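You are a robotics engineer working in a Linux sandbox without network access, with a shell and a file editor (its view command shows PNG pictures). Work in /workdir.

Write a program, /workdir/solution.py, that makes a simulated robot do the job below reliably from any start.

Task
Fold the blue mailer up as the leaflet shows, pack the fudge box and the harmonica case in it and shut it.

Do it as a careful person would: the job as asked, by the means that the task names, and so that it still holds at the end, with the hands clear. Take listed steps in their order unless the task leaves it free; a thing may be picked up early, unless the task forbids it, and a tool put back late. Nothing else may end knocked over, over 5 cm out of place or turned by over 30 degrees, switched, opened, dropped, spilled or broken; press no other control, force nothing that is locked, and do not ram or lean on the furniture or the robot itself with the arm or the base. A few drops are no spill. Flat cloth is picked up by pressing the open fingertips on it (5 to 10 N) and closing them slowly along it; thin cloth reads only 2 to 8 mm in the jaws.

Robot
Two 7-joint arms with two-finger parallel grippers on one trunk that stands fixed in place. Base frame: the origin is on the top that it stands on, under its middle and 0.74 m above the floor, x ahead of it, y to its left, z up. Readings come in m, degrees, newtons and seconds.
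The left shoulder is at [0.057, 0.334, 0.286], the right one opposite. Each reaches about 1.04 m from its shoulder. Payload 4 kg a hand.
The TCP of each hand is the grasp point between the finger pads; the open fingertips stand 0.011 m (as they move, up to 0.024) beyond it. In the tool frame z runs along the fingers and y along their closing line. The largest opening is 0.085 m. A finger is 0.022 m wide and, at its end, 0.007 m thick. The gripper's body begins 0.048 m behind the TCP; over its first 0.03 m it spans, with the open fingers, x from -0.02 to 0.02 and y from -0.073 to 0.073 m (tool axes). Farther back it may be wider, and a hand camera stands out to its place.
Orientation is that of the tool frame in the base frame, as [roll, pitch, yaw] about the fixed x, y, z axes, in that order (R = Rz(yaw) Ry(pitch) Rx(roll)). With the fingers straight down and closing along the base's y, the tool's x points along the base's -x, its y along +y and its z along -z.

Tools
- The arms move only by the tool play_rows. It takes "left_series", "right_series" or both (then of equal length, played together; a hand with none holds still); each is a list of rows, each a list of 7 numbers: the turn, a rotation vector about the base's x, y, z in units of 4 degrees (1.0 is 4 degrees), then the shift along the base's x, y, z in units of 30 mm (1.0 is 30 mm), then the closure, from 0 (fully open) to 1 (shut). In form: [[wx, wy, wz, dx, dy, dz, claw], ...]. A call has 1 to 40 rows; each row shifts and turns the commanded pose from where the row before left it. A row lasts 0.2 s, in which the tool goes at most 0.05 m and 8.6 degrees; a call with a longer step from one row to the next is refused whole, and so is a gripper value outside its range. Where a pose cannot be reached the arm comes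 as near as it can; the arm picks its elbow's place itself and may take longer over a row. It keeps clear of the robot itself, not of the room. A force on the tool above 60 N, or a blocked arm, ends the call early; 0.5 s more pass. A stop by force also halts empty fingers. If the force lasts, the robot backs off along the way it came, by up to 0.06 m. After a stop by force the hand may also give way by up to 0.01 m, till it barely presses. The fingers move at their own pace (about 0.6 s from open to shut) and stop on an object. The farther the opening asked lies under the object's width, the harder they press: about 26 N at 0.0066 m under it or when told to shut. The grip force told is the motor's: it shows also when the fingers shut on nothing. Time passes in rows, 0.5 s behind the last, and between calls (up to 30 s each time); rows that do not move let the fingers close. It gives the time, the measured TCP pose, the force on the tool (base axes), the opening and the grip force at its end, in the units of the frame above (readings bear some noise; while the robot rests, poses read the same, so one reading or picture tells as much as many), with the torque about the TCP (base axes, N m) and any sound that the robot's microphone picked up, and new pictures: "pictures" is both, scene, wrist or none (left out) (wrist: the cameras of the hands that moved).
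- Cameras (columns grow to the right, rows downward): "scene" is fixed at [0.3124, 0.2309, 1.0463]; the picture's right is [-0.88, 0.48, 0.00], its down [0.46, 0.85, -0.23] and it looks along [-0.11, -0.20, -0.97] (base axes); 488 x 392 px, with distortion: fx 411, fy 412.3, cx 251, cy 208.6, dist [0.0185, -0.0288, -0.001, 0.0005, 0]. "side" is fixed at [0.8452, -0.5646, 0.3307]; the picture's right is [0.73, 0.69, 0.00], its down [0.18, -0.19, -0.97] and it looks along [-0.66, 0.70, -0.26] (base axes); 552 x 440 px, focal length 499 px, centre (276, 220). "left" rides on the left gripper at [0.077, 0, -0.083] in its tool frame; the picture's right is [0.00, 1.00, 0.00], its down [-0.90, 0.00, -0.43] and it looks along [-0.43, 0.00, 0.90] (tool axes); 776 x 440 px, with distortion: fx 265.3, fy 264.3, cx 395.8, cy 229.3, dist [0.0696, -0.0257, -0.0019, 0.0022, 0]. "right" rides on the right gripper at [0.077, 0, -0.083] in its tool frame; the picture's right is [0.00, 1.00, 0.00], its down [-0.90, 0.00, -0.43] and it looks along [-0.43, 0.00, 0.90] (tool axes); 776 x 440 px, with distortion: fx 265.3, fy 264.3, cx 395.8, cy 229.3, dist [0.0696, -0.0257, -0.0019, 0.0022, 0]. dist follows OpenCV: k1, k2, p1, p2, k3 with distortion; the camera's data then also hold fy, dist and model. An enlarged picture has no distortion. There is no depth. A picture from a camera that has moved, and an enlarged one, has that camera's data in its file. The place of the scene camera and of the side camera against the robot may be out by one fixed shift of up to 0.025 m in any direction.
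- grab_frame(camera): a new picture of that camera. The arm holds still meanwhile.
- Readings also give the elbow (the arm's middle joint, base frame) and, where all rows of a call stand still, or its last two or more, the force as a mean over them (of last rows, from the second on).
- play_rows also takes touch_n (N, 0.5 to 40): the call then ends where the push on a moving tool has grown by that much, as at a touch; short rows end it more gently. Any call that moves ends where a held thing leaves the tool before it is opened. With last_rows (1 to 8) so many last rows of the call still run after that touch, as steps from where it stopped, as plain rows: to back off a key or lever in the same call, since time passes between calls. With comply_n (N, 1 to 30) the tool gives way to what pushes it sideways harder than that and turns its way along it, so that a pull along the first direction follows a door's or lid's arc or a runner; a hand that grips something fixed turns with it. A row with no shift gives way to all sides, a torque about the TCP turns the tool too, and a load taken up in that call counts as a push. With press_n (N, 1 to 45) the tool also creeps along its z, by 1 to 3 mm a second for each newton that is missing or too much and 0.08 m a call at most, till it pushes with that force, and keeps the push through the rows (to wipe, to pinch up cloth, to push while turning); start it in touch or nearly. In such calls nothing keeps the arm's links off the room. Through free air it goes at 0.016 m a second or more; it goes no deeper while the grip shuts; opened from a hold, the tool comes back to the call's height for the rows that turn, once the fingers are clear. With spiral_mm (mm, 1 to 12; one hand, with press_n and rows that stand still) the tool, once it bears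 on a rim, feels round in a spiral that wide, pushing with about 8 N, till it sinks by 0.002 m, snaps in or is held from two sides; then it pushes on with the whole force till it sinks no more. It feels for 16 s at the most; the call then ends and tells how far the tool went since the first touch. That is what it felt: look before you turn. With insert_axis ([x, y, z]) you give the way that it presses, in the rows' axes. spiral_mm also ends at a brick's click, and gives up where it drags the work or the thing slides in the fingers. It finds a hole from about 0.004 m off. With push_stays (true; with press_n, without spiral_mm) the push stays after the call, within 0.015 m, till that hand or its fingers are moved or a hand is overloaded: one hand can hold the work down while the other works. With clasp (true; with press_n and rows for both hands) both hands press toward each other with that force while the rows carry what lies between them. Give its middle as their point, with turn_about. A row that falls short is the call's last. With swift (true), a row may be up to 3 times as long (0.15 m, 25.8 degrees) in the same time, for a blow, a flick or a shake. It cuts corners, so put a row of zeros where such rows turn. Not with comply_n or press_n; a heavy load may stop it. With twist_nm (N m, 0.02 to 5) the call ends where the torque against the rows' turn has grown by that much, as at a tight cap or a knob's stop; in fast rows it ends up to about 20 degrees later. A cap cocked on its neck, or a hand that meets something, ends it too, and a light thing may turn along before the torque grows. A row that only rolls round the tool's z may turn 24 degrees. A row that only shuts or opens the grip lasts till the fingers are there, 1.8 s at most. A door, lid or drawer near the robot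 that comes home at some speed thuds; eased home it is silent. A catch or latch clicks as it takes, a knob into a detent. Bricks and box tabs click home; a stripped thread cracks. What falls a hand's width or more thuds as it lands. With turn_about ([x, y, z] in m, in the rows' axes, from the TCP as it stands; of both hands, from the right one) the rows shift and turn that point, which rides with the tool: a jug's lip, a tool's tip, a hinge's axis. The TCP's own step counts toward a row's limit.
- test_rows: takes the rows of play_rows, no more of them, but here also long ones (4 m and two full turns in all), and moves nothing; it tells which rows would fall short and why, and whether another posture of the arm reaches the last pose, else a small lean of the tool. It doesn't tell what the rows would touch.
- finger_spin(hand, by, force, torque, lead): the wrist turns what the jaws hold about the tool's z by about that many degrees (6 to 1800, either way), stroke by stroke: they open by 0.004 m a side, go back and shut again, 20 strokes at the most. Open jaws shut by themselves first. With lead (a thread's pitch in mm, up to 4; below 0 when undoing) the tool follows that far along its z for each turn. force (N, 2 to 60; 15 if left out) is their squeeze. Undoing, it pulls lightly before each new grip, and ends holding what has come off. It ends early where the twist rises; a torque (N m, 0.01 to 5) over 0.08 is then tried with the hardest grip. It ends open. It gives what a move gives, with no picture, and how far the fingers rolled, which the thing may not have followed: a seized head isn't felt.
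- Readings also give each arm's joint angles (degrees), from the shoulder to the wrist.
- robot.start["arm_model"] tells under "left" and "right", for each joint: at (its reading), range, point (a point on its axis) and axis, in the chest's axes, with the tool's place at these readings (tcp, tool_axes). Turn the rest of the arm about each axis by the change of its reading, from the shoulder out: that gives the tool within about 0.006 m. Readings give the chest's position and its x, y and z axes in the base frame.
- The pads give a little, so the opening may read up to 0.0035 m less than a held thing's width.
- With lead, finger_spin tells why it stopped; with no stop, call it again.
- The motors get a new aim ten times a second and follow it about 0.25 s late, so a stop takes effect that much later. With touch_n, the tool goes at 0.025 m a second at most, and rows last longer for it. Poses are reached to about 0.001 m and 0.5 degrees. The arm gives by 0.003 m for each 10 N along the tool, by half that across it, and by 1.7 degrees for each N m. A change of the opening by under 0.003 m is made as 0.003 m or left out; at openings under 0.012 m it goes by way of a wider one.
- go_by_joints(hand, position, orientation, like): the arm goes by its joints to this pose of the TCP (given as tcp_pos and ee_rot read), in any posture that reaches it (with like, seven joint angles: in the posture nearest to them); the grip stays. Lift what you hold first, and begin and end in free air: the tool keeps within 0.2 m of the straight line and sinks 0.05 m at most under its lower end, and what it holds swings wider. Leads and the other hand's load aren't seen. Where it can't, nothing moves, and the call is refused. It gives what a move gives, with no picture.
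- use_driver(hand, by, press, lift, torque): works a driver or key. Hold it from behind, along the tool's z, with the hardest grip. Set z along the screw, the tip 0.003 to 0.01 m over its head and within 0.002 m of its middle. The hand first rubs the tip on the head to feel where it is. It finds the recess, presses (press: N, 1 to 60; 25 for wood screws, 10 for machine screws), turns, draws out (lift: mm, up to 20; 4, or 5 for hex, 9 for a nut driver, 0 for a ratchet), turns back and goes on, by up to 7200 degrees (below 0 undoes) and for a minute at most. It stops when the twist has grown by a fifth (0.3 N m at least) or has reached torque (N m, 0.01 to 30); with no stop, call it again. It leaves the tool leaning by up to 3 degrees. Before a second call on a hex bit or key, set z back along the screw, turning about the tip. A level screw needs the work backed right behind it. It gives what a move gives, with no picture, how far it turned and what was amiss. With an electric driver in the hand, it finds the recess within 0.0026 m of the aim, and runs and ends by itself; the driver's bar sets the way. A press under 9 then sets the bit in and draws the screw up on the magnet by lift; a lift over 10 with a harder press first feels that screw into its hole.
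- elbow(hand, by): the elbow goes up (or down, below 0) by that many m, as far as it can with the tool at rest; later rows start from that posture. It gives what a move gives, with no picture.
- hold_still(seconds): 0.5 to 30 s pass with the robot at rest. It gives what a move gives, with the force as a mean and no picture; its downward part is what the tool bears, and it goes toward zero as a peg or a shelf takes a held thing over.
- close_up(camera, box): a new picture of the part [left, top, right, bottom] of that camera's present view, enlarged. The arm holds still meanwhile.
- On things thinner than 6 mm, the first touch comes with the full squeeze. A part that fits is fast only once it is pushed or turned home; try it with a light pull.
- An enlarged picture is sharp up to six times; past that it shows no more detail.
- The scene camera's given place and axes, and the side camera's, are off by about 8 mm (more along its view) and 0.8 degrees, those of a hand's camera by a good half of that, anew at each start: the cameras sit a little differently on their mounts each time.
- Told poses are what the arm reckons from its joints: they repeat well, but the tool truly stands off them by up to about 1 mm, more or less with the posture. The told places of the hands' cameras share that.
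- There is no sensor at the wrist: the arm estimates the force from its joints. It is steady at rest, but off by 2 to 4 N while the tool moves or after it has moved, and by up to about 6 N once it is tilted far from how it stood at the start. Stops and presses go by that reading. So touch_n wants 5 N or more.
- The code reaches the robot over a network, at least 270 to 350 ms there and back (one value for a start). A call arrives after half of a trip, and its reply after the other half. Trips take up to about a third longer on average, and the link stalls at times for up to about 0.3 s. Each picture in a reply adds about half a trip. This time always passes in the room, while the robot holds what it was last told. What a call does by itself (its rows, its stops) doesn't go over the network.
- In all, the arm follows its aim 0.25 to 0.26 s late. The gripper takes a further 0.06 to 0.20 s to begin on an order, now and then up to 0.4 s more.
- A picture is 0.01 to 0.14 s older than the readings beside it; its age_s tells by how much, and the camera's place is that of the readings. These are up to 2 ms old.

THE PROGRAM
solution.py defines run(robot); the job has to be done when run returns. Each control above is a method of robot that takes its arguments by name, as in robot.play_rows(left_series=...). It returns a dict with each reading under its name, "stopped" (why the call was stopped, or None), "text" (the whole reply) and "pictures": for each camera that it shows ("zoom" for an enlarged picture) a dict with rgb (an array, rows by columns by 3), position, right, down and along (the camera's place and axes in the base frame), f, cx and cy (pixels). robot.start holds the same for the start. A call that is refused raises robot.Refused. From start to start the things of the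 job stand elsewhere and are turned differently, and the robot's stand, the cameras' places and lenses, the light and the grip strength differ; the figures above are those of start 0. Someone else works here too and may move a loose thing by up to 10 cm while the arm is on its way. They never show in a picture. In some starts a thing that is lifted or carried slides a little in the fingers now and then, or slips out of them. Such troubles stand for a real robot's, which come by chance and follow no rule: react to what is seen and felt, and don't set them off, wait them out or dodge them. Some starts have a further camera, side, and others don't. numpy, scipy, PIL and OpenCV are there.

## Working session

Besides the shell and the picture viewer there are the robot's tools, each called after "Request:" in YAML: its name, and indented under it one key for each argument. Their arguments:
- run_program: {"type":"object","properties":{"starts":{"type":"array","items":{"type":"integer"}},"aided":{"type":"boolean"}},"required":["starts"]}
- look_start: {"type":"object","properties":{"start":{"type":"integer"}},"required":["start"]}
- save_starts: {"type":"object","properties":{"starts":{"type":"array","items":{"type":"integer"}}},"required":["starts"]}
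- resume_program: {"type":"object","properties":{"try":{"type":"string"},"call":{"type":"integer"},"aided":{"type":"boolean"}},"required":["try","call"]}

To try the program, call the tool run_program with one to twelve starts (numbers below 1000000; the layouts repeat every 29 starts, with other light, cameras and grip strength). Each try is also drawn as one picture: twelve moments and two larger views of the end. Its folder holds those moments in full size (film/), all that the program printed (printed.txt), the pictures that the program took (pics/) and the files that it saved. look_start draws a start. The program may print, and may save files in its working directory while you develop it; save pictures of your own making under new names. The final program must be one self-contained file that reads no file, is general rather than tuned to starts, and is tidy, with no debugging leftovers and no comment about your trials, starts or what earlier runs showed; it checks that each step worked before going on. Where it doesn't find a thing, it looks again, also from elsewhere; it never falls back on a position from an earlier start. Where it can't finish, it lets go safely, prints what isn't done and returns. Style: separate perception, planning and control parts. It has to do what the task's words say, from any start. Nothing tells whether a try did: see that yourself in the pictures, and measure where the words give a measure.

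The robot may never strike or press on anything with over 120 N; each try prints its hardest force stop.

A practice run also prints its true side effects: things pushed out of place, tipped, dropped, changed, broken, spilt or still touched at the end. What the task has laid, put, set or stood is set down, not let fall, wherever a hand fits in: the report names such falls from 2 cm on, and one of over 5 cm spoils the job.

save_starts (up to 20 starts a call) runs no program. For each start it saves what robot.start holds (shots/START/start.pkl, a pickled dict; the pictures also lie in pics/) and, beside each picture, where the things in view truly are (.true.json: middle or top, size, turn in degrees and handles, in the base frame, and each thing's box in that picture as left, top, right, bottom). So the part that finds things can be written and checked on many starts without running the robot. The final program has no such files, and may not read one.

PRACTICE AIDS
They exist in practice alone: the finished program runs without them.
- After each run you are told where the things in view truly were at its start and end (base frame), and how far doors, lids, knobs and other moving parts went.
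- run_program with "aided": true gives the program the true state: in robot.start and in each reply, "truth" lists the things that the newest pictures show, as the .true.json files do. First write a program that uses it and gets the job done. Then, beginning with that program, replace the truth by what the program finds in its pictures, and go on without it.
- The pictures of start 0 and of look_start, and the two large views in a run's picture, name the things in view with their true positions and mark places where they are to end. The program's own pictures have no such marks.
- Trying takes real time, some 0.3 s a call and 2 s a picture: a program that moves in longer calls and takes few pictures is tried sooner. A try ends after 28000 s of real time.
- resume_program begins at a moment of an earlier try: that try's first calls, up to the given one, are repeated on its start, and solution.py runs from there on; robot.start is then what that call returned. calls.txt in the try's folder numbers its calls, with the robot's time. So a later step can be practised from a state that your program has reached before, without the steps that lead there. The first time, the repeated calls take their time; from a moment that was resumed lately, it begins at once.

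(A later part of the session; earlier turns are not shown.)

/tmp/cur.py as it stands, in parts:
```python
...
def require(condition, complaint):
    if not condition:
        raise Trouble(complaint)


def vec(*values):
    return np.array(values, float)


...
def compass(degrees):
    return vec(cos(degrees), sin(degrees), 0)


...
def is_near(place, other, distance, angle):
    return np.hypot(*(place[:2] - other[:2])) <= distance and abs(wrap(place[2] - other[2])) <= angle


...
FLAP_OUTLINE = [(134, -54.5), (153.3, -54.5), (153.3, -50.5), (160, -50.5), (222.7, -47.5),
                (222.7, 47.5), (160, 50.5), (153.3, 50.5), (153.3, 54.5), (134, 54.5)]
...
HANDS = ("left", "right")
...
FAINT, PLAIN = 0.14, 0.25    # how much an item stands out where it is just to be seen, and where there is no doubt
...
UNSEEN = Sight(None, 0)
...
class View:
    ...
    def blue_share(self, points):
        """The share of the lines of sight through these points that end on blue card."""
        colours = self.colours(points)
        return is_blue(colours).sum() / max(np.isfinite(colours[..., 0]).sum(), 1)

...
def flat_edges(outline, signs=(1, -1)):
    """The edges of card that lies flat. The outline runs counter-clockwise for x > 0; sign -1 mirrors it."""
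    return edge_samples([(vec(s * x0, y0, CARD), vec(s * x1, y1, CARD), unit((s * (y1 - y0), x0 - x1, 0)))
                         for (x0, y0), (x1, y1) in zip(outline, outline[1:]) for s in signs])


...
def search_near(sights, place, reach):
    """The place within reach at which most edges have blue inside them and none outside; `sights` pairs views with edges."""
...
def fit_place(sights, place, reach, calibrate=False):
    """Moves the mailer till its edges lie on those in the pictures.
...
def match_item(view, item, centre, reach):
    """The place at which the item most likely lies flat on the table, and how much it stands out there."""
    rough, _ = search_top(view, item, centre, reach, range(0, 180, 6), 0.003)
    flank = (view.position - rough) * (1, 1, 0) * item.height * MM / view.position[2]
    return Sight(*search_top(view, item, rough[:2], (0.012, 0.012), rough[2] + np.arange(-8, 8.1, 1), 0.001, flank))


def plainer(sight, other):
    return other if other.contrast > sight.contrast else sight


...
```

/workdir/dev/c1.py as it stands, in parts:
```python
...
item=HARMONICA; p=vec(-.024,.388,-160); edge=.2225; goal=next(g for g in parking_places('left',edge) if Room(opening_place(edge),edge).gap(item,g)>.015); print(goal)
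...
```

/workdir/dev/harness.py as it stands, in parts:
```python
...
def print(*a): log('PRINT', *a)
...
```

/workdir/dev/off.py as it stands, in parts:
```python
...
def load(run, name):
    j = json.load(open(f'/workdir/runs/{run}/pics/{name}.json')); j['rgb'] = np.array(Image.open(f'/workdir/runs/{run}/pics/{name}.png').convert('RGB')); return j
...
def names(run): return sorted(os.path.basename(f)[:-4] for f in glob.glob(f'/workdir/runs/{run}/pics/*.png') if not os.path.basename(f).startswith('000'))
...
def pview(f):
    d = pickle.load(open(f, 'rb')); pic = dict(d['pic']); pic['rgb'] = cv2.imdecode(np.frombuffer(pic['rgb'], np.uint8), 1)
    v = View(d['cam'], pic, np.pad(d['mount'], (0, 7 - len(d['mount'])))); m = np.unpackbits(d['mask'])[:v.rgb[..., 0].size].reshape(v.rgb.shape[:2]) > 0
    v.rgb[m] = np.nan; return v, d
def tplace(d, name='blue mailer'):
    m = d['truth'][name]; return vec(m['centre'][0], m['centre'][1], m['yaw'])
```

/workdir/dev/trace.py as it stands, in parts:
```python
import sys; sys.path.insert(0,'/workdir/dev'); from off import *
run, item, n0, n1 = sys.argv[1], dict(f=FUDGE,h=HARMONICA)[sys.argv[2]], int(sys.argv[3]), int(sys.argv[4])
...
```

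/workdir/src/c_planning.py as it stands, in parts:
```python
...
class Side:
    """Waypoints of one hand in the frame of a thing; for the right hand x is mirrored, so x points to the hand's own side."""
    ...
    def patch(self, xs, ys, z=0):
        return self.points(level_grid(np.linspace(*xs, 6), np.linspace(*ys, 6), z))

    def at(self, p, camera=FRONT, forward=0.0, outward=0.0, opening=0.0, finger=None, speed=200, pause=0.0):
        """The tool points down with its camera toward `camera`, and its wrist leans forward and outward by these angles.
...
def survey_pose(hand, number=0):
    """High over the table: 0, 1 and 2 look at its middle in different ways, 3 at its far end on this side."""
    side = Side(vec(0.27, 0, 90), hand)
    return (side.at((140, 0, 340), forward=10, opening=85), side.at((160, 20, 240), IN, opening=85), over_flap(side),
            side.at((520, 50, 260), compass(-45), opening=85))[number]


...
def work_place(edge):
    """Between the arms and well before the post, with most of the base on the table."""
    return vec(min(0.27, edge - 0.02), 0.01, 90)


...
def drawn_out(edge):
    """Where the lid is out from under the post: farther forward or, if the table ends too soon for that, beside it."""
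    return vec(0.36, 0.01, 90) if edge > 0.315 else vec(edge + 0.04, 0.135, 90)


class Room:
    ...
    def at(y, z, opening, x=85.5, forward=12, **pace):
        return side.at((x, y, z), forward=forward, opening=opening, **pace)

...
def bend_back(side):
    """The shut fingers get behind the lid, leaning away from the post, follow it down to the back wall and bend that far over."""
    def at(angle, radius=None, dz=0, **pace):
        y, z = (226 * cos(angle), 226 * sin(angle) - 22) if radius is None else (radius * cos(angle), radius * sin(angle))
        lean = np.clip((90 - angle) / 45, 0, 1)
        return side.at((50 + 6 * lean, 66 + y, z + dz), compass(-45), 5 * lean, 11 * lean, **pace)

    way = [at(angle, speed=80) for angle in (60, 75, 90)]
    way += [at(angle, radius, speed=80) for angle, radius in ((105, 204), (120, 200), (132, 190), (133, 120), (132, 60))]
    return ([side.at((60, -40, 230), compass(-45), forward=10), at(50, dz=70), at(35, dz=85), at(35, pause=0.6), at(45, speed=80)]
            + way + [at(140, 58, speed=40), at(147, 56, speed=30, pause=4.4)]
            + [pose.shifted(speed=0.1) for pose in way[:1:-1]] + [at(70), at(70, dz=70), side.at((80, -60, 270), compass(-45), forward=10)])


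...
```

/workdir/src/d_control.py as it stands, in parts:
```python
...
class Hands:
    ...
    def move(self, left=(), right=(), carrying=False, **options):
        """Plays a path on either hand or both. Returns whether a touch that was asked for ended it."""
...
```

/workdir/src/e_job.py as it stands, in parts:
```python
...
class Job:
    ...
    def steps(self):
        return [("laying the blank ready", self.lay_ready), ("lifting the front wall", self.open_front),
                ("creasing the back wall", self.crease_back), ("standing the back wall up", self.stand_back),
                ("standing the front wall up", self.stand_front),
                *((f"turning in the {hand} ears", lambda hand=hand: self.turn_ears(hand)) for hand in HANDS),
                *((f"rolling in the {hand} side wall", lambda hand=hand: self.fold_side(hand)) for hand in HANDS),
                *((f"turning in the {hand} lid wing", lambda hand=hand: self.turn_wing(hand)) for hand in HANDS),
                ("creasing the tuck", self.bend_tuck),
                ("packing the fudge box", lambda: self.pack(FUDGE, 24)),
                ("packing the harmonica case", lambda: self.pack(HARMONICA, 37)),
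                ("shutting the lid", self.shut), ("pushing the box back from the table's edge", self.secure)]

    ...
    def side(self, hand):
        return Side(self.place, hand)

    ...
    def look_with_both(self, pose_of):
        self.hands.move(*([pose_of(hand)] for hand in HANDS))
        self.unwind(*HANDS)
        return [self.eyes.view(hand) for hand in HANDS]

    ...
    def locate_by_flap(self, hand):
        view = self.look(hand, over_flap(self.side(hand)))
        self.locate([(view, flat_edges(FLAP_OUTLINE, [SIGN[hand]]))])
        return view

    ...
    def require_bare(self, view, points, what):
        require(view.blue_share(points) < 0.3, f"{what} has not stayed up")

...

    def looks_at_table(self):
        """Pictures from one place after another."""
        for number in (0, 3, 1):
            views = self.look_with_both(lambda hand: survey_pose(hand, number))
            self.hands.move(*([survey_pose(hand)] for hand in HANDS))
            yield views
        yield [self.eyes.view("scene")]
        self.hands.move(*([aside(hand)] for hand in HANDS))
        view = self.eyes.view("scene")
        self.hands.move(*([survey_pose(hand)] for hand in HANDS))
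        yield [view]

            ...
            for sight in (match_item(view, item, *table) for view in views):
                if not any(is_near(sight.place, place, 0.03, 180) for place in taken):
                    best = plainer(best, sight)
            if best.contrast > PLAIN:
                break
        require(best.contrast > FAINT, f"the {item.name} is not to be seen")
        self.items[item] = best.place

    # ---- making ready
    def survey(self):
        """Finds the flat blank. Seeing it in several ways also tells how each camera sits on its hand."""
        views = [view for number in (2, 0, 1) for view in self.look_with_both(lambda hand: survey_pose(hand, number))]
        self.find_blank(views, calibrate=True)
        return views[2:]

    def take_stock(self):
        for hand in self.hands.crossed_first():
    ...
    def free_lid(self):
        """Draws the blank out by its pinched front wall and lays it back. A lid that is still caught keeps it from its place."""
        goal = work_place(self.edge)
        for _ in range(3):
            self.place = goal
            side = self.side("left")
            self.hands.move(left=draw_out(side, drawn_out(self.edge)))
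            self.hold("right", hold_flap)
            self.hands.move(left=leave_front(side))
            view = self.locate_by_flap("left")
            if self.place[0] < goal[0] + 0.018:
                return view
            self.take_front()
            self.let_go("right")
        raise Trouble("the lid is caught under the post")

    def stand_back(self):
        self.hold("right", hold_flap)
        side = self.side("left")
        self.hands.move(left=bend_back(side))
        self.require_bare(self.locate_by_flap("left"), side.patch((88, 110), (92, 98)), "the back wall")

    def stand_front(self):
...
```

```bash
cd /workdir && python3 - <<'E'
def sub(f,a,b):
    s=open(f).read(); assert s.count(a)==1,(f,a,s.count(a)); open(f,'w').write(s.replace(a,b))
sub('src/c_planning.py','return vec(0.36, 0.01, 90) if edge > 0.315 else','return vec(min(0.36, edge + 0.03), 0.01, 90) if edge > 0.315 else')
sub('src/c_planning.py','return ([side.at((60, -40, 230), compass(-45), forward=10), at(50, dz=70)','return ([side.at((60, -40, 260), compass(-45), forward=10), at(50, dz=70)')
sub('src/e_job.py','''        self.require_bare(self.locate_by_flap("left"), side.patch((88, 110), (92, 98)), "the back wall")
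''','''        view = self.locate_by_flap("left")
        self.require_bare(view, self.side("left").patch((112, 124), (91, 95), 120), "the back wall")
''')
s=open('src/e_job.py').read()
a=s.index('    def looks_at_table(self):'); b=s.index('    # ---- making ready')
s=s[:a]+'''    def looks_by_hand(self):
        """Pictures of the table from one place after another."""
        for number in (0, 3, 1):
            views = self.look_with_both(lambda hand: survey_pose(hand, number))
            self.hands.move(*([survey_pose(hand)] for hand in HANDS))
            yield views

    def looks_from_above(self):
        """Pictures of the scene camera, with the arms hiding other parts of the table each time."""
        for pose_of in (survey_pose, aside):
            self.hands.move(*([pose_of(hand)] for hand in HANDS))
            view = self.eyes.view("scene")
            self.hands.move(*([survey_pose(hand)] for hand in HANDS))
            yield [view]

    def plainest(self, item, looks, best):
        """Looks on till the item is plain to see on the table. Returns the best sight of it."""
        table = ((self.edge - 0.05) / 2, 0), ((self.edge + 0.05) / 2, 0.56)
        taken = [place for other, place in self.items.items() if other != item]
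        for views in looks:
            for sight in (match_item(view, item, *table) for view in views):
                if not any(is_near(sight.place, place, 0.03, 180) for place in taken):
                    best = plainer(best, sight)
            if best.contrast > PLAIN:
                break
        return best

    def find_item(self, item, views=(), best=UNSEEN):
        """The scene camera's place is only roughly known, so it is asked only where the hands' cameras see nothing."""
        best = self.plainest(item, itertools.chain([views], self.looks_by_hand()), best)
        if best.contrast <= FAINT:
            best = self.plainest(item, self.looks_from_above(), best)
        require(best.contrast > FAINT, f"the {item.name} is not to be seen")
        self.items[item] = best.place

'''+s[b:]
open('src/e_job.py','w').write(s)
E
grep -n "looks_at_table\|free_lid\|draw_out" src/*.py; grep -n "    def move(" -A42 src/d_control.py; grep -n "^def rows\|^def path_rows\|^def to_rows\|^def .*rows" -A26 src/d_control.py | head -60
cat > /tmp/pv.py <<'E'
import sys; sys.path.insert(0,'/workdir/dev')
from off import *
P=lambda pl:Side(pl,'left').patch((112,124),(91,95),120)
for f in ('100_start450/view050','100_start450/view051','100_start449/view019','100_start449/view020'):
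    v,d=pview(f'/workdir/runs/{f}.pkl'); print(f,d['truth']['back wall']['now'],v.blue_share(P(tplace(d))))
C=pickle.load(open('/tmp/cal.pkl','rb'))
print(view('099_start449','076_left',C['099_start449'][1]).blue_share(P(vec(0.302,0.0107,89.8))))
out=[]
for run,(edge,mounts) in sorted(C.items()):
    N=names(run)
    for k,n in enumerate(N[6:-1],6):
        if n.endswith('left') and N[k-1].endswith('left') and N[k-2].endswith('left') and N[k-3].endswith('right'):
            v=view(run,N[k+1],mounts); s=[(v,flat_edges(FLAP_OUTLINE,[1]))]
            q,sh=fit_place(s,search_near(s,work_place(edge),0.04),0.006); side=Side(q,'left')
            out.append((run[-3:],[round(float(v.blue_share(side.patch((112,124),(y-2,y+2),120))),1) for y in (87,90,93)])); break
print(out)
E
python3 /tmp/pv.py
```

```text
src/c_planning.py:307:def draw_out(side, out):
src/e_job.py:403:        view = self.free_lid()
src/e_job.py:406:    def free_lid(self):
src/e_job.py:412:            self.hands.move(left=draw_out(side, drawn_out(self.edge)))
55:    def move(self, left=(), right=(), carrying=False, **options):
56-        """Plays a path on either hand or both. Returns whether a touch that was asked for ended it."""
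57-        steps, self.sounds = self.paired({"left": left, "right": right}), ""
58-        while steps["left"]:
59-            played = min(len(steps["left"]), 40)
60-            series = {hand + "_series": self.rows([self.aim[hand]] + steps[hand][:played]) for hand in HANDS}
61-            self.reply = self.robot.play_rows(**series, **options)
62-            self.sounds += " ".join(re.findall(r"heard: (.*)", self.reply["text"])) + " "
63-            self.aim = {hand: steps[hand][played - 1].shifted(speed=0.2) for hand in HANDS}
64-            stopped = self.reply["stopped"] or ("out of reach" if "out of reach" in self.reply["text"] else "")
65-            if not stopped:
66-                steps = {hand: poses[played:] for hand, poses in steps.items()}
67-                continue
68-            self.resync()
69-            if "as was asked" in stopped:
70-                return True
71-            require("left the tool" in stopped and not carrying, stopped.split(";")[0])
72-            row = re.search(r"row (\d+)", stopped)
73-            played = min(int(row.group(1)), played) if row else played
74-            steps = self.paired({hand: poses[played - 1:] for hand, poses in steps.items()})
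75-        return False
76-
77-    def move_one(self, hand, path, **options):
78-        return self.move(**{hand: path}, **options)
79-
80-    def go_by_joints(self, hand, goal):
81-        """Brings the arm to the pose with its elbow up."""
82-        posture = [-SIGN[hand] * goal.swing(hand), 5, 0, 100, 0, 80, -SIGN[hand] * goal.roll(hand)]
83-        self.reply = self.robot.go_by_joints(hand=hand, position=goal.p.tolist(), like=posture,
84-                                             orientation=Rotation.from_matrix(goal.axes).as_euler("xyz", degrees=True).tolist())
85-        self.resync()
86-        require(not self.reply["stopped"], "the arm was stopped")
87-        self.aim[hand] = goal.shifted(opening=self.aim[hand].opening)
88-
89-    def escape(self, hand, exits, goal):
90-        """Goes to the goal by the first of the exits that leads there; failing that, by the joints."""
91-        for first in exits:
92-            if self.can_play(hand, [first, goal]):
93-                self.move_one(hand, [first, goal])
94-                return
95-        self.escape_by_joints(hand, exits, goal)
96-
97-    def escape_by_joints(self, hand, exits, goal):
100_start450/view050 37.1 1.0
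100_start450/view051 74.4 0.9444444444444444
100_start449/view019 45.2 1.0
100_start449/view020 81.0 0.0
1.0
[('422', [0.0, 0.0, 0.0]), ('423', [0.0, 0.0, 0.0]), ('424', [0.0, 0.0, 0.0]), ('425', [0.0, 0.0, 0.0]), ('426', [0.0, 0.0, 0.0]), ('428', [0.1, 0.0, 0.0]), ('429', [0.0, 0.0, 0.0]), ('430', [0.0, 0.0, 0.0]), ('431', [0.0, 0.0, 0.0]), ('432', [0.0, 0.0, 0.0]), ('433', [0.0, 0.0, 0.0]), ('485', [0.0, 0.0, 0.0]), ('434', [0.1, 0.0, 0.0]), ('435', [0.0, 0.0, 0.0]), ('436', [0.0, 0.0, 0.0]), ('437', [0.1, 0.0, 0.0]), ('438', [0.0, 0.0, 0.0]), ('439', [0.0, 0.0, 0.0]), ('440', [0.0, 0.0, 0.0]), ('441', [0.0, 0.0, 0.0]), ('442', [0.0, 0.0, 0.0]), ('443', [0.0, 0.0, 0.0]), ('444', [0.0, 0.0, 0.0]), ('445', [0.0, 0.0, 0.0]), ('446', [0.0, 0.0, 0.0]), ('447', [0.0, 0.0, 0.0]), ('448', [0.0, 0.0, 0.0]), ('449', [1.0, 1.0, 1.0]), ('451', [0.0, 0.0, 0.0]), ('452', [0.0, 0.0, 0.0]), ('453', [0.0, 0.0, 0.0]), ('454', [0.0, 0.0, 0.0]), ('455', [0.0, 0.0, 0.0]), ('467', [0.0, 0.0, 0.0]), ('514', [0.0, 0.0, 0.0])]
```

```bash
cd /workdir && cat src/[a-e]*.py > solution.py && python3 -m py_compile solution.py && awk 'length>140' solution.py | wc -l && python3 -m pyflakes solution.py 2>&1 | head; cp solution.py old/solution_101.py; rm -rf old/src_101; cp -r src old/src_101
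```

```text
0
python3.13: No module named pyflakes
```

Request:
run_program:
  starts: [450,457,458,459,468,470,475,477,478,479,480,482]

```text
start 450: the program ran to its end; ended at 842 s after 243 calls; force stops 0; side effects: none; picture: runs/101_start450/film.png
truly, at the start (base frame, m): blue mailer middle [0.167, -0.112, 0.002], turned 81.0 degrees; fudge box middle [0.181, -0.385, 0.011], turned -15.0 degrees; blue mailer inside top [0.163, -0.111, 0.003], turned 81.0 degrees; harmonica case middle [0.008, 0.172, 0.011], turned 94.0 degrees; peg middle [0.226, -0.69, 0.008], turned 178.0 degrees; blue mailer right front ear middle [0.268, -0.017, 0.002], turned to -0.0 degrees (shut 90.0, open 0.0); peg middle [0.231, -0.75, 0.008], turned -175.0 degrees; blue mailer front wall middle [0.252, -0.125, 0.002], turned to 0.0 degrees (shut 90.0, open 0.0)
truly, at the end (base frame, m): blue mailer middle [0.264, 0.003, 0.002], turned 90.0 degrees; fudge box middle [0.268, 0.002, 0.014], turned 90.0 degrees; blue mailer inside top [0.26, 0.003, 0.003], turned 90.0 degrees; harmonica case middle [0.268, 0.006, 0.035], turned 90.0 degrees; blue mailer left wall top middle [0.264, -0.082, 0.067], turned to 88.2 degrees (shut 90.0, open 0.0); blue mailer right wall top middle [0.263, 0.089, 0.066], turned to 91.6 degrees (shut 90.0, open 0.0); blue mailer left front ear middle [0.295, -0.082, 0.033], turned to 89.5 degrees (shut 90.0, open 0.0); blue mailer right front ear middle [0.294, 0.089, 0.033], turned to 89.5 degrees (shut 90.0, open 0.0); blue mailer left outer wall middle [0.264, -0.085, 0.034], turned to 89.6 degrees (shut 90.0, open 0.0); blue mailer right outer wall middle [0.263, 0.092, 0.034], turned to 89.6 degrees (shut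 90.0, open 0.0); blue mailer left lid wing middle [0.263, -0.07, 0.041], turned to 99.9 degrees (shut 90.0, open 0.0); blue mailer left inner wall middle [0.264, -0.078, 0.035], turned to 91.2 degrees (shut 90.0, open 0.0); blue mailer right lid wing middle [0.262, 0.076, 0.041], turned to 99.7 degrees (shut 90.0, open 0.0); blue mailer right inner wall middle [0.263, 0.085, 0.034], turned to 87.8 degrees (shut 90.0, open 0.0); blue mailer left back ear middle [0.235, -0.082, 0.032], turned to 89.5 degrees (shut 90.0, open 0.0); blue mailer right back ear middle [0.234, 0.088, 0.032], turned to 89.5 degrees (shut 90.0, open 0.0)
truly, parts that move: blue mailer right front ear turns from 90 (shut) to 0 (open) degrees: -0 at the start, -16.6 to 124.1 on the way, 89.5 at the end; blue mailer front wall turns from 90 (shut) to 0 (open) degrees: 0 at the start, -7 to 143.1 on the way, 89.2 at the end; blue mailer right inner wall turns from 90 (shut) to 0 (open) degrees: 0 at the start, 0 to 138.8 on the way, 87.8 at the end; blue mailer right wall top turns from 90 (shut) to 0 (open) degrees: 0 at the start, 0 to 94.9 on the way, 91.6 at the end; blue mailer right outer wall turns from 90 (shut) to 0 (open) degrees: -0 at the start, -0.1 to 90.4 on the way, 89.6 at the end; blue mailer right back ear turns from 90 (shut) to 0 (open) degrees: 0 at the start, -15.7 to 134.5 on the way, 89.5 at the end; blue mailer left front ear turns from 90 (shut) to 0 (open) degrees: -0 at the start, -16.6 to 119.5 on the way, 89.5 at the end; blue mailer left outer wall turns from 90 (shut) to 0 (open) degrees: -0 at the start, -0.2 to 90.4 on the way, 89.6 at the end

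start 457: the program ran to its end; ended at 803 s after 234 calls; force stops 0; side effects: none; picture: runs/101_start457/film.png
truly, at the start (base frame, m): blue mailer middle [0.262, -0.09, 0.002], turned 105.0 degrees; fudge box middle [0.247, -0.449, 0.011], turned 115.0 degrees; blue mailer inside top [0.258, -0.091, 0.003], turned 105.0 degrees; harmonica case middle [0.114, 0.152, 0.011], turned -84.0 degrees; blue mailer right front ear middle [0.316, 0.037, 0.002], turned to -0.0 degrees (shut 90.0, open 0.0); blue mailer front wall middle [0.345, -0.068, 0.002], turned to 0.0 degrees (shut 90.0, open 0.0); blue mailer right outer wall middle [0.231, 0.027, 0.002], turned to -0.0 degrees (shut 90.0, open 0.0); blue mailer right wall top middle [0.222, 0.061, 0.002], turned to 0.0 degrees (shut 90.0, open 0.0); blue mailer left front ear middle [0.372, -0.174, 0.002], turned to -0.0 degrees (shut 90.0, open 0.0); blue mailer right inner wall middle [0.213, 0.095, 0.002], turned to 0.0 degrees (shut 90.0, open 0.0); blue mailer left outer wall middle [0.293, -0.207, 0.002], turned to -0.0 degrees (shut 90.0, open 0.0); blue mailer right back ear middle [0.152, -0.007, 0.002], turned to 0.0 degrees (shut 90.0, open 0.0); blue mailer back wall middle [0.178, -0.113, 0.002], turned to -0.0 degrees (shut 90.0, open 0.0); blue mailer left inner wall middle [0.311, -0.276, 0.002], turned to 0.0 degrees (shut 90.0, open 0.0); blue mailer left wall top middle [0.302, -0.242, 0.002], turned to 0.0 degrees (shut 90.0, open 0.0); blue mailer left back ear middle [0.207, -0.217, 0.002], turned to 0.0 degrees (shut 90.0, open 0.0)
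truly, at the end (base frame, m): blue mailer middle [0.27, 0.004, 0.002], turned 87.0 degrees; fudge box middle [0.274, 0.002, 0.014], turned -93.0 degrees; blue mailer inside top [0.266, 0.004, 0.003], turned 87.0 degrees; harmonica case middle [0.269, 0.002, 0.035], turned -93.0 degrees; blue mailer right wall top middle [0.275, 0.089, 0.066], turned to 91.8 degrees (shut 90.0, open 0.0); blue mailer left wall top middle [0.266, -0.081, 0.067], turned to 90.4 degrees (shut 90.0, open 0.0); blue mailer right front ear middle [0.305, 0.088, 0.033], turned to 89.5 degrees (shut 90.0, open 0.0); blue mailer left front ear middle [0.297, -0.083, 0.033], turned to 89.5 degrees (shut 90.0, open 0.0); blue mailer right outer wall middle [0.275, 0.092, 0.034], turned to 89.6 degrees (shut 90.0, open 0.0); blue mailer left outer wall middle [0.266, -0.084, 0.034], turned to 89.6 degrees (shut 90.0, open 0.0); blue mailer right lid wing middle [0.273, 0.077, 0.041], turned to 99.9 degrees (shut 90.0, open 0.0); blue mailer left lid wing middle [0.266, -0.069, 0.041], turned to 99.9 degrees (shut 90.0, open 0.0); blue mailer right inner wall middle [0.274, 0.085, 0.034], turned to 87.6 degrees (shut 90.0, open 0.0); blue mailer left inner wall middle [0.267, -0.077, 0.035], turned to 89.0 degrees (shut 90.0, open 0.0); blue mailer right back ear middle [0.245, 0.09, 0.032], turned to 89.5 degrees (shut 90.0, open 0.0); blue mailer left back ear middle [0.237, -0.08, 0.032], turned to 89.5 degrees (shut 90.0, open 0.0)
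truly, parts that move: blue mailer right front ear turns from 90 (shut) to 0 (open) degrees: -0 at the start, -17.8 to 122.9 on the way, 89.5 at the end; blue mailer front wall turns from 90 (shut) to 0 (open) degrees: 0 at the start, -7.5 to 143.7 on the way, 89.2 at the end; blue mailer right outer wall turns from 90 (shut) to 0 (open) degrees: -0 at the start, -0.1 to 90.4 on the way, 89.6 at the end; blue mailer right wall top turns from 90 (shut) to 0 (open) degrees: 0 at the start, 0 to 94.9 on the way, 91.8 at the end; blue mailer left front ear turns from 90 (shut) to 0 (open) degrees: -0 at the start, -17.8 to 118.6 on the way, 89.5 at the end; blue mailer right inner wall turns from 90 (shut) to 0 (open) degrees: 0 at the start, -0.1 to 139.4 on the way, 87.6 at the end; blue mailer left outer wall turns from 90 (shut) to 0 (open) degrees: -0 at the start, -0.2 to 90.4 on the way, 89.6 at the end; blue mailer right back ear turns from 90 (shut) to 0 (open) degrees: 0 at the start, -16.8 to 131.2 on the way, 89.5 at the end
Trouble in laying the blank ready: the fingers met the harmonica case

start 458: the program ran to its end; ended at 743 s after 214 calls; force stops 0; side effects: none; picture: runs/101_start458/film.png
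truly, at the start (base frame, m): blue mailer middle [0.239, 0.071, 0.002], turned 63.0 degrees; fudge box middle [0.18, -0.206, 0.011], turned 165.0 degrees; blue mailer inside top [0.235, 0.072, 0.003], turned 63.0 degrees; harmonica case middle [0.285, 0.414, 0.011], turned 97.0 degrees; blue mailer front wall middle [0.315, 0.031, 0.002], turned to 0.0 degrees (shut 90.0, open 0.0); blue mailer right inner wall middle [0.326, 0.242, 0.002], turned to 0.0 degrees (shut 90.0, open 0.0); blue mailer left front ear middle [0.265, -0.065, 0.002], turned to -0.0 degrees (shut 90.0, open 0.0); blue mailer right front ear middle [0.364, 0.129, 0.002], turned to -0.0 degrees (shut 90.0, open 0.0); blue mailer right wall top middle [0.31, 0.21, 0.002], turned to 0.0 degrees (shut 90.0, open 0.0); blue mailer right outer wall middle [0.294, 0.178, 0.002], turned to -0.0 degrees (shut 90.0, open 0.0); blue mailer left outer wall middle [0.183, -0.037, 0.002], turned to -0.0 degrees (shut 90.0, open 0.0); blue mailer left wall top middle [0.167, -0.069, 0.002], turned to 0.0 degrees (shut 90.0, open 0.0); blue mailer right back ear middle [0.212, 0.206, 0.002], turned to 0.0 degrees (shut 90.0, open 0.0); blue mailer back wall middle [0.161, 0.11, 0.002], turned to -0.0 degrees (shut 90.0, open 0.0); blue mailer left inner wall middle [0.151, -0.1, 0.002], turned to 0.0 degrees (shut 90.0, open 0.0); blue mailer left back ear middle [0.113, 0.013, 0.002], turned to 0.0 degrees (shut 90.0, open 0.0)
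truly, at the end (base frame, m): blue mailer middle [0.267, 0.007, 0.002], turned 89.0 degrees; fudge box middle [0.271, 0.006, 0.014], turned -91.0 degrees; blue mailer inside top [0.263, 0.007, 0.003], turned 89.0 degrees; harmonica case middle [0.267, 0.012, 0.035], turned -90.0 degrees; blue mailer left wall top middle [0.266, -0.078, 0.067], turned to 89.9 degrees (shut 90.0, open 0.0); blue mailer right wall top middle [0.268, 0.093, 0.066], turned to 91.8 degrees (shut 90.0, open 0.0); blue mailer left front ear middle [0.296, -0.078, 0.033], turned to 89.5 degrees (shut 90.0, open 0.0); blue mailer right front ear middle [0.298, 0.092, 0.033], turned to 89.5 degrees (shut 90.0, open 0.0); blue mailer left outer wall middle [0.266, -0.081, 0.034], turned to 89.6 degrees (shut 90.0, open 0.0); blue mailer left lid wing middle [0.265, -0.066, 0.041], turned to 99.8 degrees (shut 90.0, open 0.0); blue mailer right outer wall middle [0.268, 0.096, 0.034], turned to 89.6 degrees (shut 90.0, open 0.0); blue mailer left inner wall middle [0.266, -0.074, 0.035], turned to 89.5 degrees (shut 90.0, open 0.0); blue mailer right lid wing middle [0.267, 0.08, 0.041], turned to 99.8 degrees (shut 90.0, open 0.0); blue mailer right inner wall middle [0.268, 0.089, 0.034], turned to 87.5 degrees (shut 90.0, open 0.0); blue mailer left back ear middle [0.236, -0.077, 0.032], turned to 89.5 degrees (shut 90.0, open 0.0); blue mailer right back ear middle [0.238, 0.093, 0.032], turned to 89.5 degrees (shut 90.0, open 0.0)
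truly, parts that move: blue mailer front wall turns from 90 (shut) to 0 (open) degrees: 0 at the start, -6.5 to 143.2 on the way, 89.2 at the end; blue mailer right inner wall turns from 90 (shut) to 0 (open) degrees: 0 at the start, 0 to 139.2 on the way, 87.5 at the end; blue mailer left front ear turns from 90 (shut) to 0 (open) degrees: -0 at the start, -16.8 to 122.6 on the way, 89.5 at the end; blue mailer right front ear turns from 90 (shut) to 0 (open) degrees: -0 at the start, -16.8 to 122.4 on the way, 89.5 at the end; blue mailer right wall top turns from 90 (shut) to 0 (open) degrees: 0 at the start, 0 to 94.8 on the way, 91.8 at the end; blue mailer right outer wall turns from 90 (shut) to 0 (open) degrees: -0 at the start, -0.1 to 90.4 on the way, 89.6 at the end; blue mailer left outer wall turns from 90 (shut) to 0 (open) degrees: -0 at the start, -0 to 90.4 on the way, 89.6 at the end; blue mailer left wall top turns from 90 (shut) to 0 (open) degrees: 0 at the start, -0.5 to 93.3 on the way, 89.9 at the end

start 459: the program ran to its end; ended at 738 s after 214 calls; force stops 0; side effects: none; picture: runs/101_start459/film.png
truly, at the start (base frame, m): blue mailer middle [0.218, -0.027, 0.002], turned 125.0 degrees; fudge box middle [0.258, -0.375, 0.011], turned -7.0 degrees; blue mailer inside top [0.215, -0.029, 0.003], turned 125.0 degrees; harmonica case middle [0.317, 0.238, 0.011], turned -92.0 degrees; blue mailer front wall middle [0.289, 0.022, 0.002], turned to 0.0 degrees (shut 90.0, open 0.0); blue mailer left front ear middle [0.35, -0.068, 0.002], turned to -0.0 degrees (shut 90.0, open 0.0); blue mailer left inner wall middle [0.327, -0.185, 0.002], turned to 0.0 degrees (shut 90.0, open 0.0); blue mailer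 left wall top middle [0.307, -0.156, 0.002], turned to 0.0 degrees (shut 90.0, open 0.0); blue mailer right front ear middle [0.227, 0.111, 0.002], turned to -0.0 degrees (shut 90.0, open 0.0); blue mailer left outer wall middle [0.287, -0.127, 0.002], turned to -0.0 degrees (shut 90.0, open 0.0); blue mailer left back ear middle [0.21, -0.165, 0.002], turned to 0.0 degrees (shut 90.0, open 0.0); blue mailer right outer wall middle [0.15, 0.073, 0.002], turned to -0.0 degrees (shut 90.0, open 0.0); blue mailer right wall top middle [0.129, 0.102, 0.002], turned to 0.0 degrees (shut 90.0, open 0.0); blue mailer right inner wall middle [0.109, 0.131, 0.002], turned to 0.0 degrees (shut 90.0, open 0.0); blue mailer back wall middle [0.147, -0.076, 0.002], turned to -0.0 degrees (shut 90.0, open 0.0); blue mailer left lid wing middle [0.135, -0.208, 0.002], turned to 0.0 degrees (shut 90.0, open 0.0)
truly, at the end (base frame, m): blue mailer middle [0.267, 0.003, 0.002], turned 88.0 degrees; fudge box middle [0.271, 0.002, 0.014], turned 88.0 degrees; blue mailer inside top [0.263, 0.003, 0.003], turned 88.0 degrees; harmonica case middle [0.268, 0.004, 0.035], turned 88.0 degrees; blue mailer left wall top middle [0.264, -0.083, 0.067], turned to 88.7 degrees (shut 90.0, open 0.0); blue mailer right wall top middle [0.27, 0.088, 0.066], turned to 91.7 degrees (shut 90.0, open 0.0); blue mailer left front ear middle [0.295, -0.084, 0.033], turned to 89.5 degrees (shut 90.0, open 0.0); blue mailer right front ear middle [0.301, 0.087, 0.033], turned to 89.5 degrees (shut 90.0, open 0.0); blue mailer left outer wall middle [0.264, -0.086, 0.034], turned to 89.6 degrees (shut 90.0, open 0.0); blue mailer right outer wall middle [0.27, 0.091, 0.034], turned to 89.6 degrees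 (shut 90.0, open 0.0); blue mailer left lid wing middle [0.263, -0.07, 0.041], turned to 100.0 degrees (shut 90.0, open 0.0); blue mailer left inner wall middle [0.264, -0.079, 0.035], turned to 90.7 degrees (shut 90.0, open 0.0); blue mailer right lid wing middle [0.269, 0.075, 0.041], turned to 99.9 degrees (shut 90.0, open 0.0); blue mailer right inner wall middle [0.27, 0.084, 0.034], turned to 87.7 degrees (shut 90.0, open 0.0); blue mailer left back ear middle [0.235, -0.081, 0.032], turned to 89.5 degrees (shut 90.0, open 0.0); blue mailer right back ear middle [0.241, 0.089, 0.032], turned to 89.5 degrees (shut 90.0, open 0.0)
truly, parts that move: blue mailer front wall turns from 90 (shut) to 0 (open) degrees: 0 at the start, -6.7 to 142.2 on the way, 89.3 at the end; blue mailer left front ear turns from 90 (shut) to 0 (open) degrees: -0 at the start, -14.2 to 118.9 on the way, 89.5 at the end; blue mailer left inner wall turns from 90 (shut) to 0 (open) degrees: 0 at the start, 0 to 138.3 on the way, 90.7 at the end; blue mailer left wall top turns from 90 (shut) to 0 (open) degrees: 0 at the start, -0.4 to 92.1 on the way, 88.7 at the end; blue mailer right front ear turns from 90 (shut) to 0 (open) degrees: -0 at the start, -14.2 to 126.9 on the way, 89.5 at the end; blue mailer left outer wall turns from 90 (shut) to 0 (open) degrees: -0 at the start, -0.2 to 90.5 on the way, 89.6 at the end; blue mailer left back ear turns from 90 (shut) to 0 (open) degrees: 0 at the start, -12.5 to 131.4 on the way, 89.5 at the end; blue mailer right outer wall turns from 90 (shut) to 0 (open) degrees: -0 at the start, -0.1 to 90.4 on the way, 89.6 at the end

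start 468: the program ran to its end; ended at 854 s after 265 calls; force stops 0; side effects: none; picture: runs/101_start468/film.png
truly, at the start (base frame, m): blue mailer middle [0.162, 0.117, 0.002], turned 116.0 degrees; fudge box middle [0.123, -0.216, 0.011], turned -155.0 degrees; blue mailer inside top [0.158, 0.115, 0.003], turned 116.0 degrees; harmonica case middle [0.204, 0.455, 0.011], turned -137.0 degrees; blue mailer left front ear middle [0.286, 0.055, 0.002], turned to -0.0 degrees (shut 90.0, open 0.0); blue mailer front wall middle [0.24, 0.154, 0.002], turned to 0.0 degrees (shut 90.0, open 0.0); blue mailer left outer wall middle [0.214, 0.007, 0.002], turned to -0.0 degrees (shut 90.0, open 0.0); blue mailer left wall top middle [0.229, -0.025, 0.002], turned to 0.0 degrees (shut 90.0, open 0.0); blue mailer left inner wall middle [0.245, -0.057, 0.002], turned to 0.0 degrees (shut 90.0, open 0.0); blue mailer left back ear middle [0.132, -0.018, 0.002], turned to 0.0 degrees (shut 90.0, open 0.0); blue mailer right front ear middle [0.192, 0.251, 0.002], turned to -0.0 degrees (shut 90.0, open 0.0); blue mailer back wall middle [0.084, 0.079, 0.002], turned to -0.0 degrees (shut 90.0, open 0.0); blue mailer right outer wall middle [0.11, 0.226, 0.002], turned to -0.0 degrees (shut 90.0, open 0.0); blue mailer right wall top middle [0.094, 0.258, 0.002], turned to 0.0 degrees (shut 90.0, open 0.0); blue mailer left lid wing middle [0.051, -0.048, 0.002], turned to 0.0 degrees (shut 90.0, open 0.0); blue mailer right back ear middle [0.038, 0.178, 0.002], turned to 0.0 degrees (shut 90.0, open 0.0)
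truly, at the end (base frame, m): blue mailer middle [0.267, 0.008, 0.002], turned 89.0 degrees; fudge box middle [0.271, 0.007, 0.014], turned -91.0 degrees; blue mailer inside top [0.263, 0.008, 0.003], turned 89.0 degrees; harmonica case middle [0.268, 0.011, 0.035], turned 89.0 degrees; blue mailer left wall top middle [0.265, -0.077, 0.067], turned to 90.5 degrees (shut 90.0, open 0.0); blue mailer right wall top middle [0.269, 0.093, 0.067], turned to 90.9 degrees (shut 90.0, open 0.0); blue mailer left front ear middle [0.296, -0.078, 0.033], turned to 89.5 degrees (shut 90.0, open 0.0); blue mailer right front ear middle [0.299, 0.092, 0.033], turned to 89.5 degrees (shut 90.0, open 0.0); blue mailer left outer wall middle [0.265, -0.081, 0.034], turned to 89.6 degrees (shut 90.0, open 0.0); blue mailer left lid wing middle [0.264, -0.065, 0.042], turned to 99.9 degrees (shut 90.0, open 0.0); blue mailer left inner wall middle [0.265, -0.074, 0.035], turned to 88.9 degrees (shut 90.0, open 0.0); blue mailer right outer wall middle [0.269, 0.096, 0.034], turned to 89.6 degrees (shut 90.0, open 0.0); blue mailer right lid wing middle [0.268, 0.081, 0.042], turned to 99.9 degrees (shut 90.0, open 0.0); blue mailer right inner wall middle [0.269, 0.089, 0.034], turned to 88.5 degrees (shut 90.0, open 0.0); blue mailer left back ear middle [0.236, -0.077, 0.032], turned to 89.5 degrees (shut 90.0, open 0.0); blue mailer right back ear middle [0.239, 0.094, 0.032], turned to 89.5 degrees (shut 90.0, open 0.0)
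truly, parts that move: blue mailer left front ear turns from 90 (shut) to 0 (open) degrees: -0 at the start, -17.8 to 121.9 on the way, 89.5 at the end; blue mailer front wall turns from 90 (shut) to 0 (open) degrees: 0 at the start, -6.5 to 143.7 on the way, 89.4 at the end; blue mailer left outer wall turns from 90 (shut) to 0 (open) degrees: -0 at the start, -0 to 90.4 on the way, 89.6 at the end; blue mailer left wall top turns from 90 (shut) to 0 (open) degrees: 0 at the start, -0.5 to 93.8 on the way, 90.5 at the end; blue mailer left inner wall turns from 90 (shut) to 0 (open) degrees: 0 at the start, 0 to 139 on the way, 88.9 at the end; blue mailer left back ear turns from 90 (shut) to 0 (open) degrees: 0 at the start, -15.3 to 133.8 on the way, 89.5 at the end; blue mailer right front ear turns from 90 (shut) to 0 (open) degrees: -0 at the start, -17.8 to 118.6 on the way, 89.5 at the end; blue mailer back wall turns from 90 (shut) to 0 (open) degrees: -0 at the start, -0.1 to 143.5 on the way, 91 at the end
Trouble in packing the harmonica case: stopped in row 23 (left hand): the held thing left the tool

start 470: the program ran to its end; ended at 740 s after 213 calls; force stops 0; side effects: none; picture: runs/101_start470/film.png
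truly, at the start (base frame, m): blue mailer middle [0.166, 0.154, 0.002], turned 88.0 degrees; fudge box middle [0.069, -0.172, 0.011], turned -34.0 degrees; blue mailer inside top [0.162, 0.154, 0.003], turned 88.0 degrees; harmonica case middle [0.257, 0.479, 0.011], turned 123.0 degrees; blue mailer left front ear middle [0.247, 0.042, 0.002], turned to -0.0 degrees (shut 90.0, open 0.0); blue mailer front wall middle [0.252, 0.151, 0.002], turned to 0.0 degrees (shut 90.0, open 0.0); blue mailer right front ear middle [0.255, 0.26, 0.002], turned to -0.0 degrees (shut 90.0, open 0.0); blue mailer left outer wall middle [0.162, 0.033, 0.002], turned to -0.0 degrees (shut 90.0, open 0.0); blue mailer left wall top middle [0.161, -0.003, 0.002], turned to 0.0 degrees (shut 90.0, open 0.0); blue mailer left inner wall middle [0.16, -0.038, 0.002], turned to 0.0 degrees (shut 90.0, open 0.0); blue mailer right outer wall middle [0.17, 0.275, 0.002], turned to -0.0 degrees (shut 90.0, open 0.0)
truly, at the end (base frame, m): blue mailer middle [0.263, 0.004, 0.002], turned 91.0 degrees; fudge box middle [0.266, 0.005, 0.014], turned 91.0 degrees; blue mailer inside top [0.259, 0.004, 0.003], turned 91.0 degrees; harmonica case middle [0.263, 0.001, 0.035], turned -89.0 degrees; blue mailer left wall top middle [0.264, -0.081, 0.066], turned to 91.1 degrees (shut 90.0, open 0.0); blue mailer right wall top middle [0.262, 0.089, 0.066], turned to 91.6 degrees (shut 90.0, open 0.0); blue mailer left front ear middle [0.294, -0.081, 0.033], turned to 89.5 degrees (shut 90.0, open 0.0); blue mailer right front ear middle [0.292, 0.09, 0.033], turned to 89.5 degrees (shut 90.0, open 0.0); blue mailer left outer wall middle [0.264, -0.084, 0.034], turned to 89.6 degrees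 (shut 90.0, open 0.0); blue mailer left lid wing middle [0.262, -0.069, 0.041], turned to 100.0 degrees (shut 90.0, open 0.0); blue mailer right outer wall middle [0.262, 0.093, 0.034], turned to 89.6 degrees (shut 90.0, open 0.0); blue mailer left inner wall middle [0.264, -0.077, 0.034], turned to 88.3 degrees (shut 90.0, open 0.0); blue mailer right lid wing middle [0.261, 0.077, 0.041], turned to 99.8 degrees (shut 90.0, open 0.0); blue mailer right inner wall middle [0.262, 0.085, 0.034], turned to 87.7 degrees (shut 90.0, open 0.0); blue mailer left back ear middle [0.234, -0.081, 0.032], turned to 89.5 degrees (shut 90.0, open 0.0); blue mailer right back ear middle [0.232, 0.089, 0.032], turned to 89.5 degrees (shut 90.0, open 0.0)
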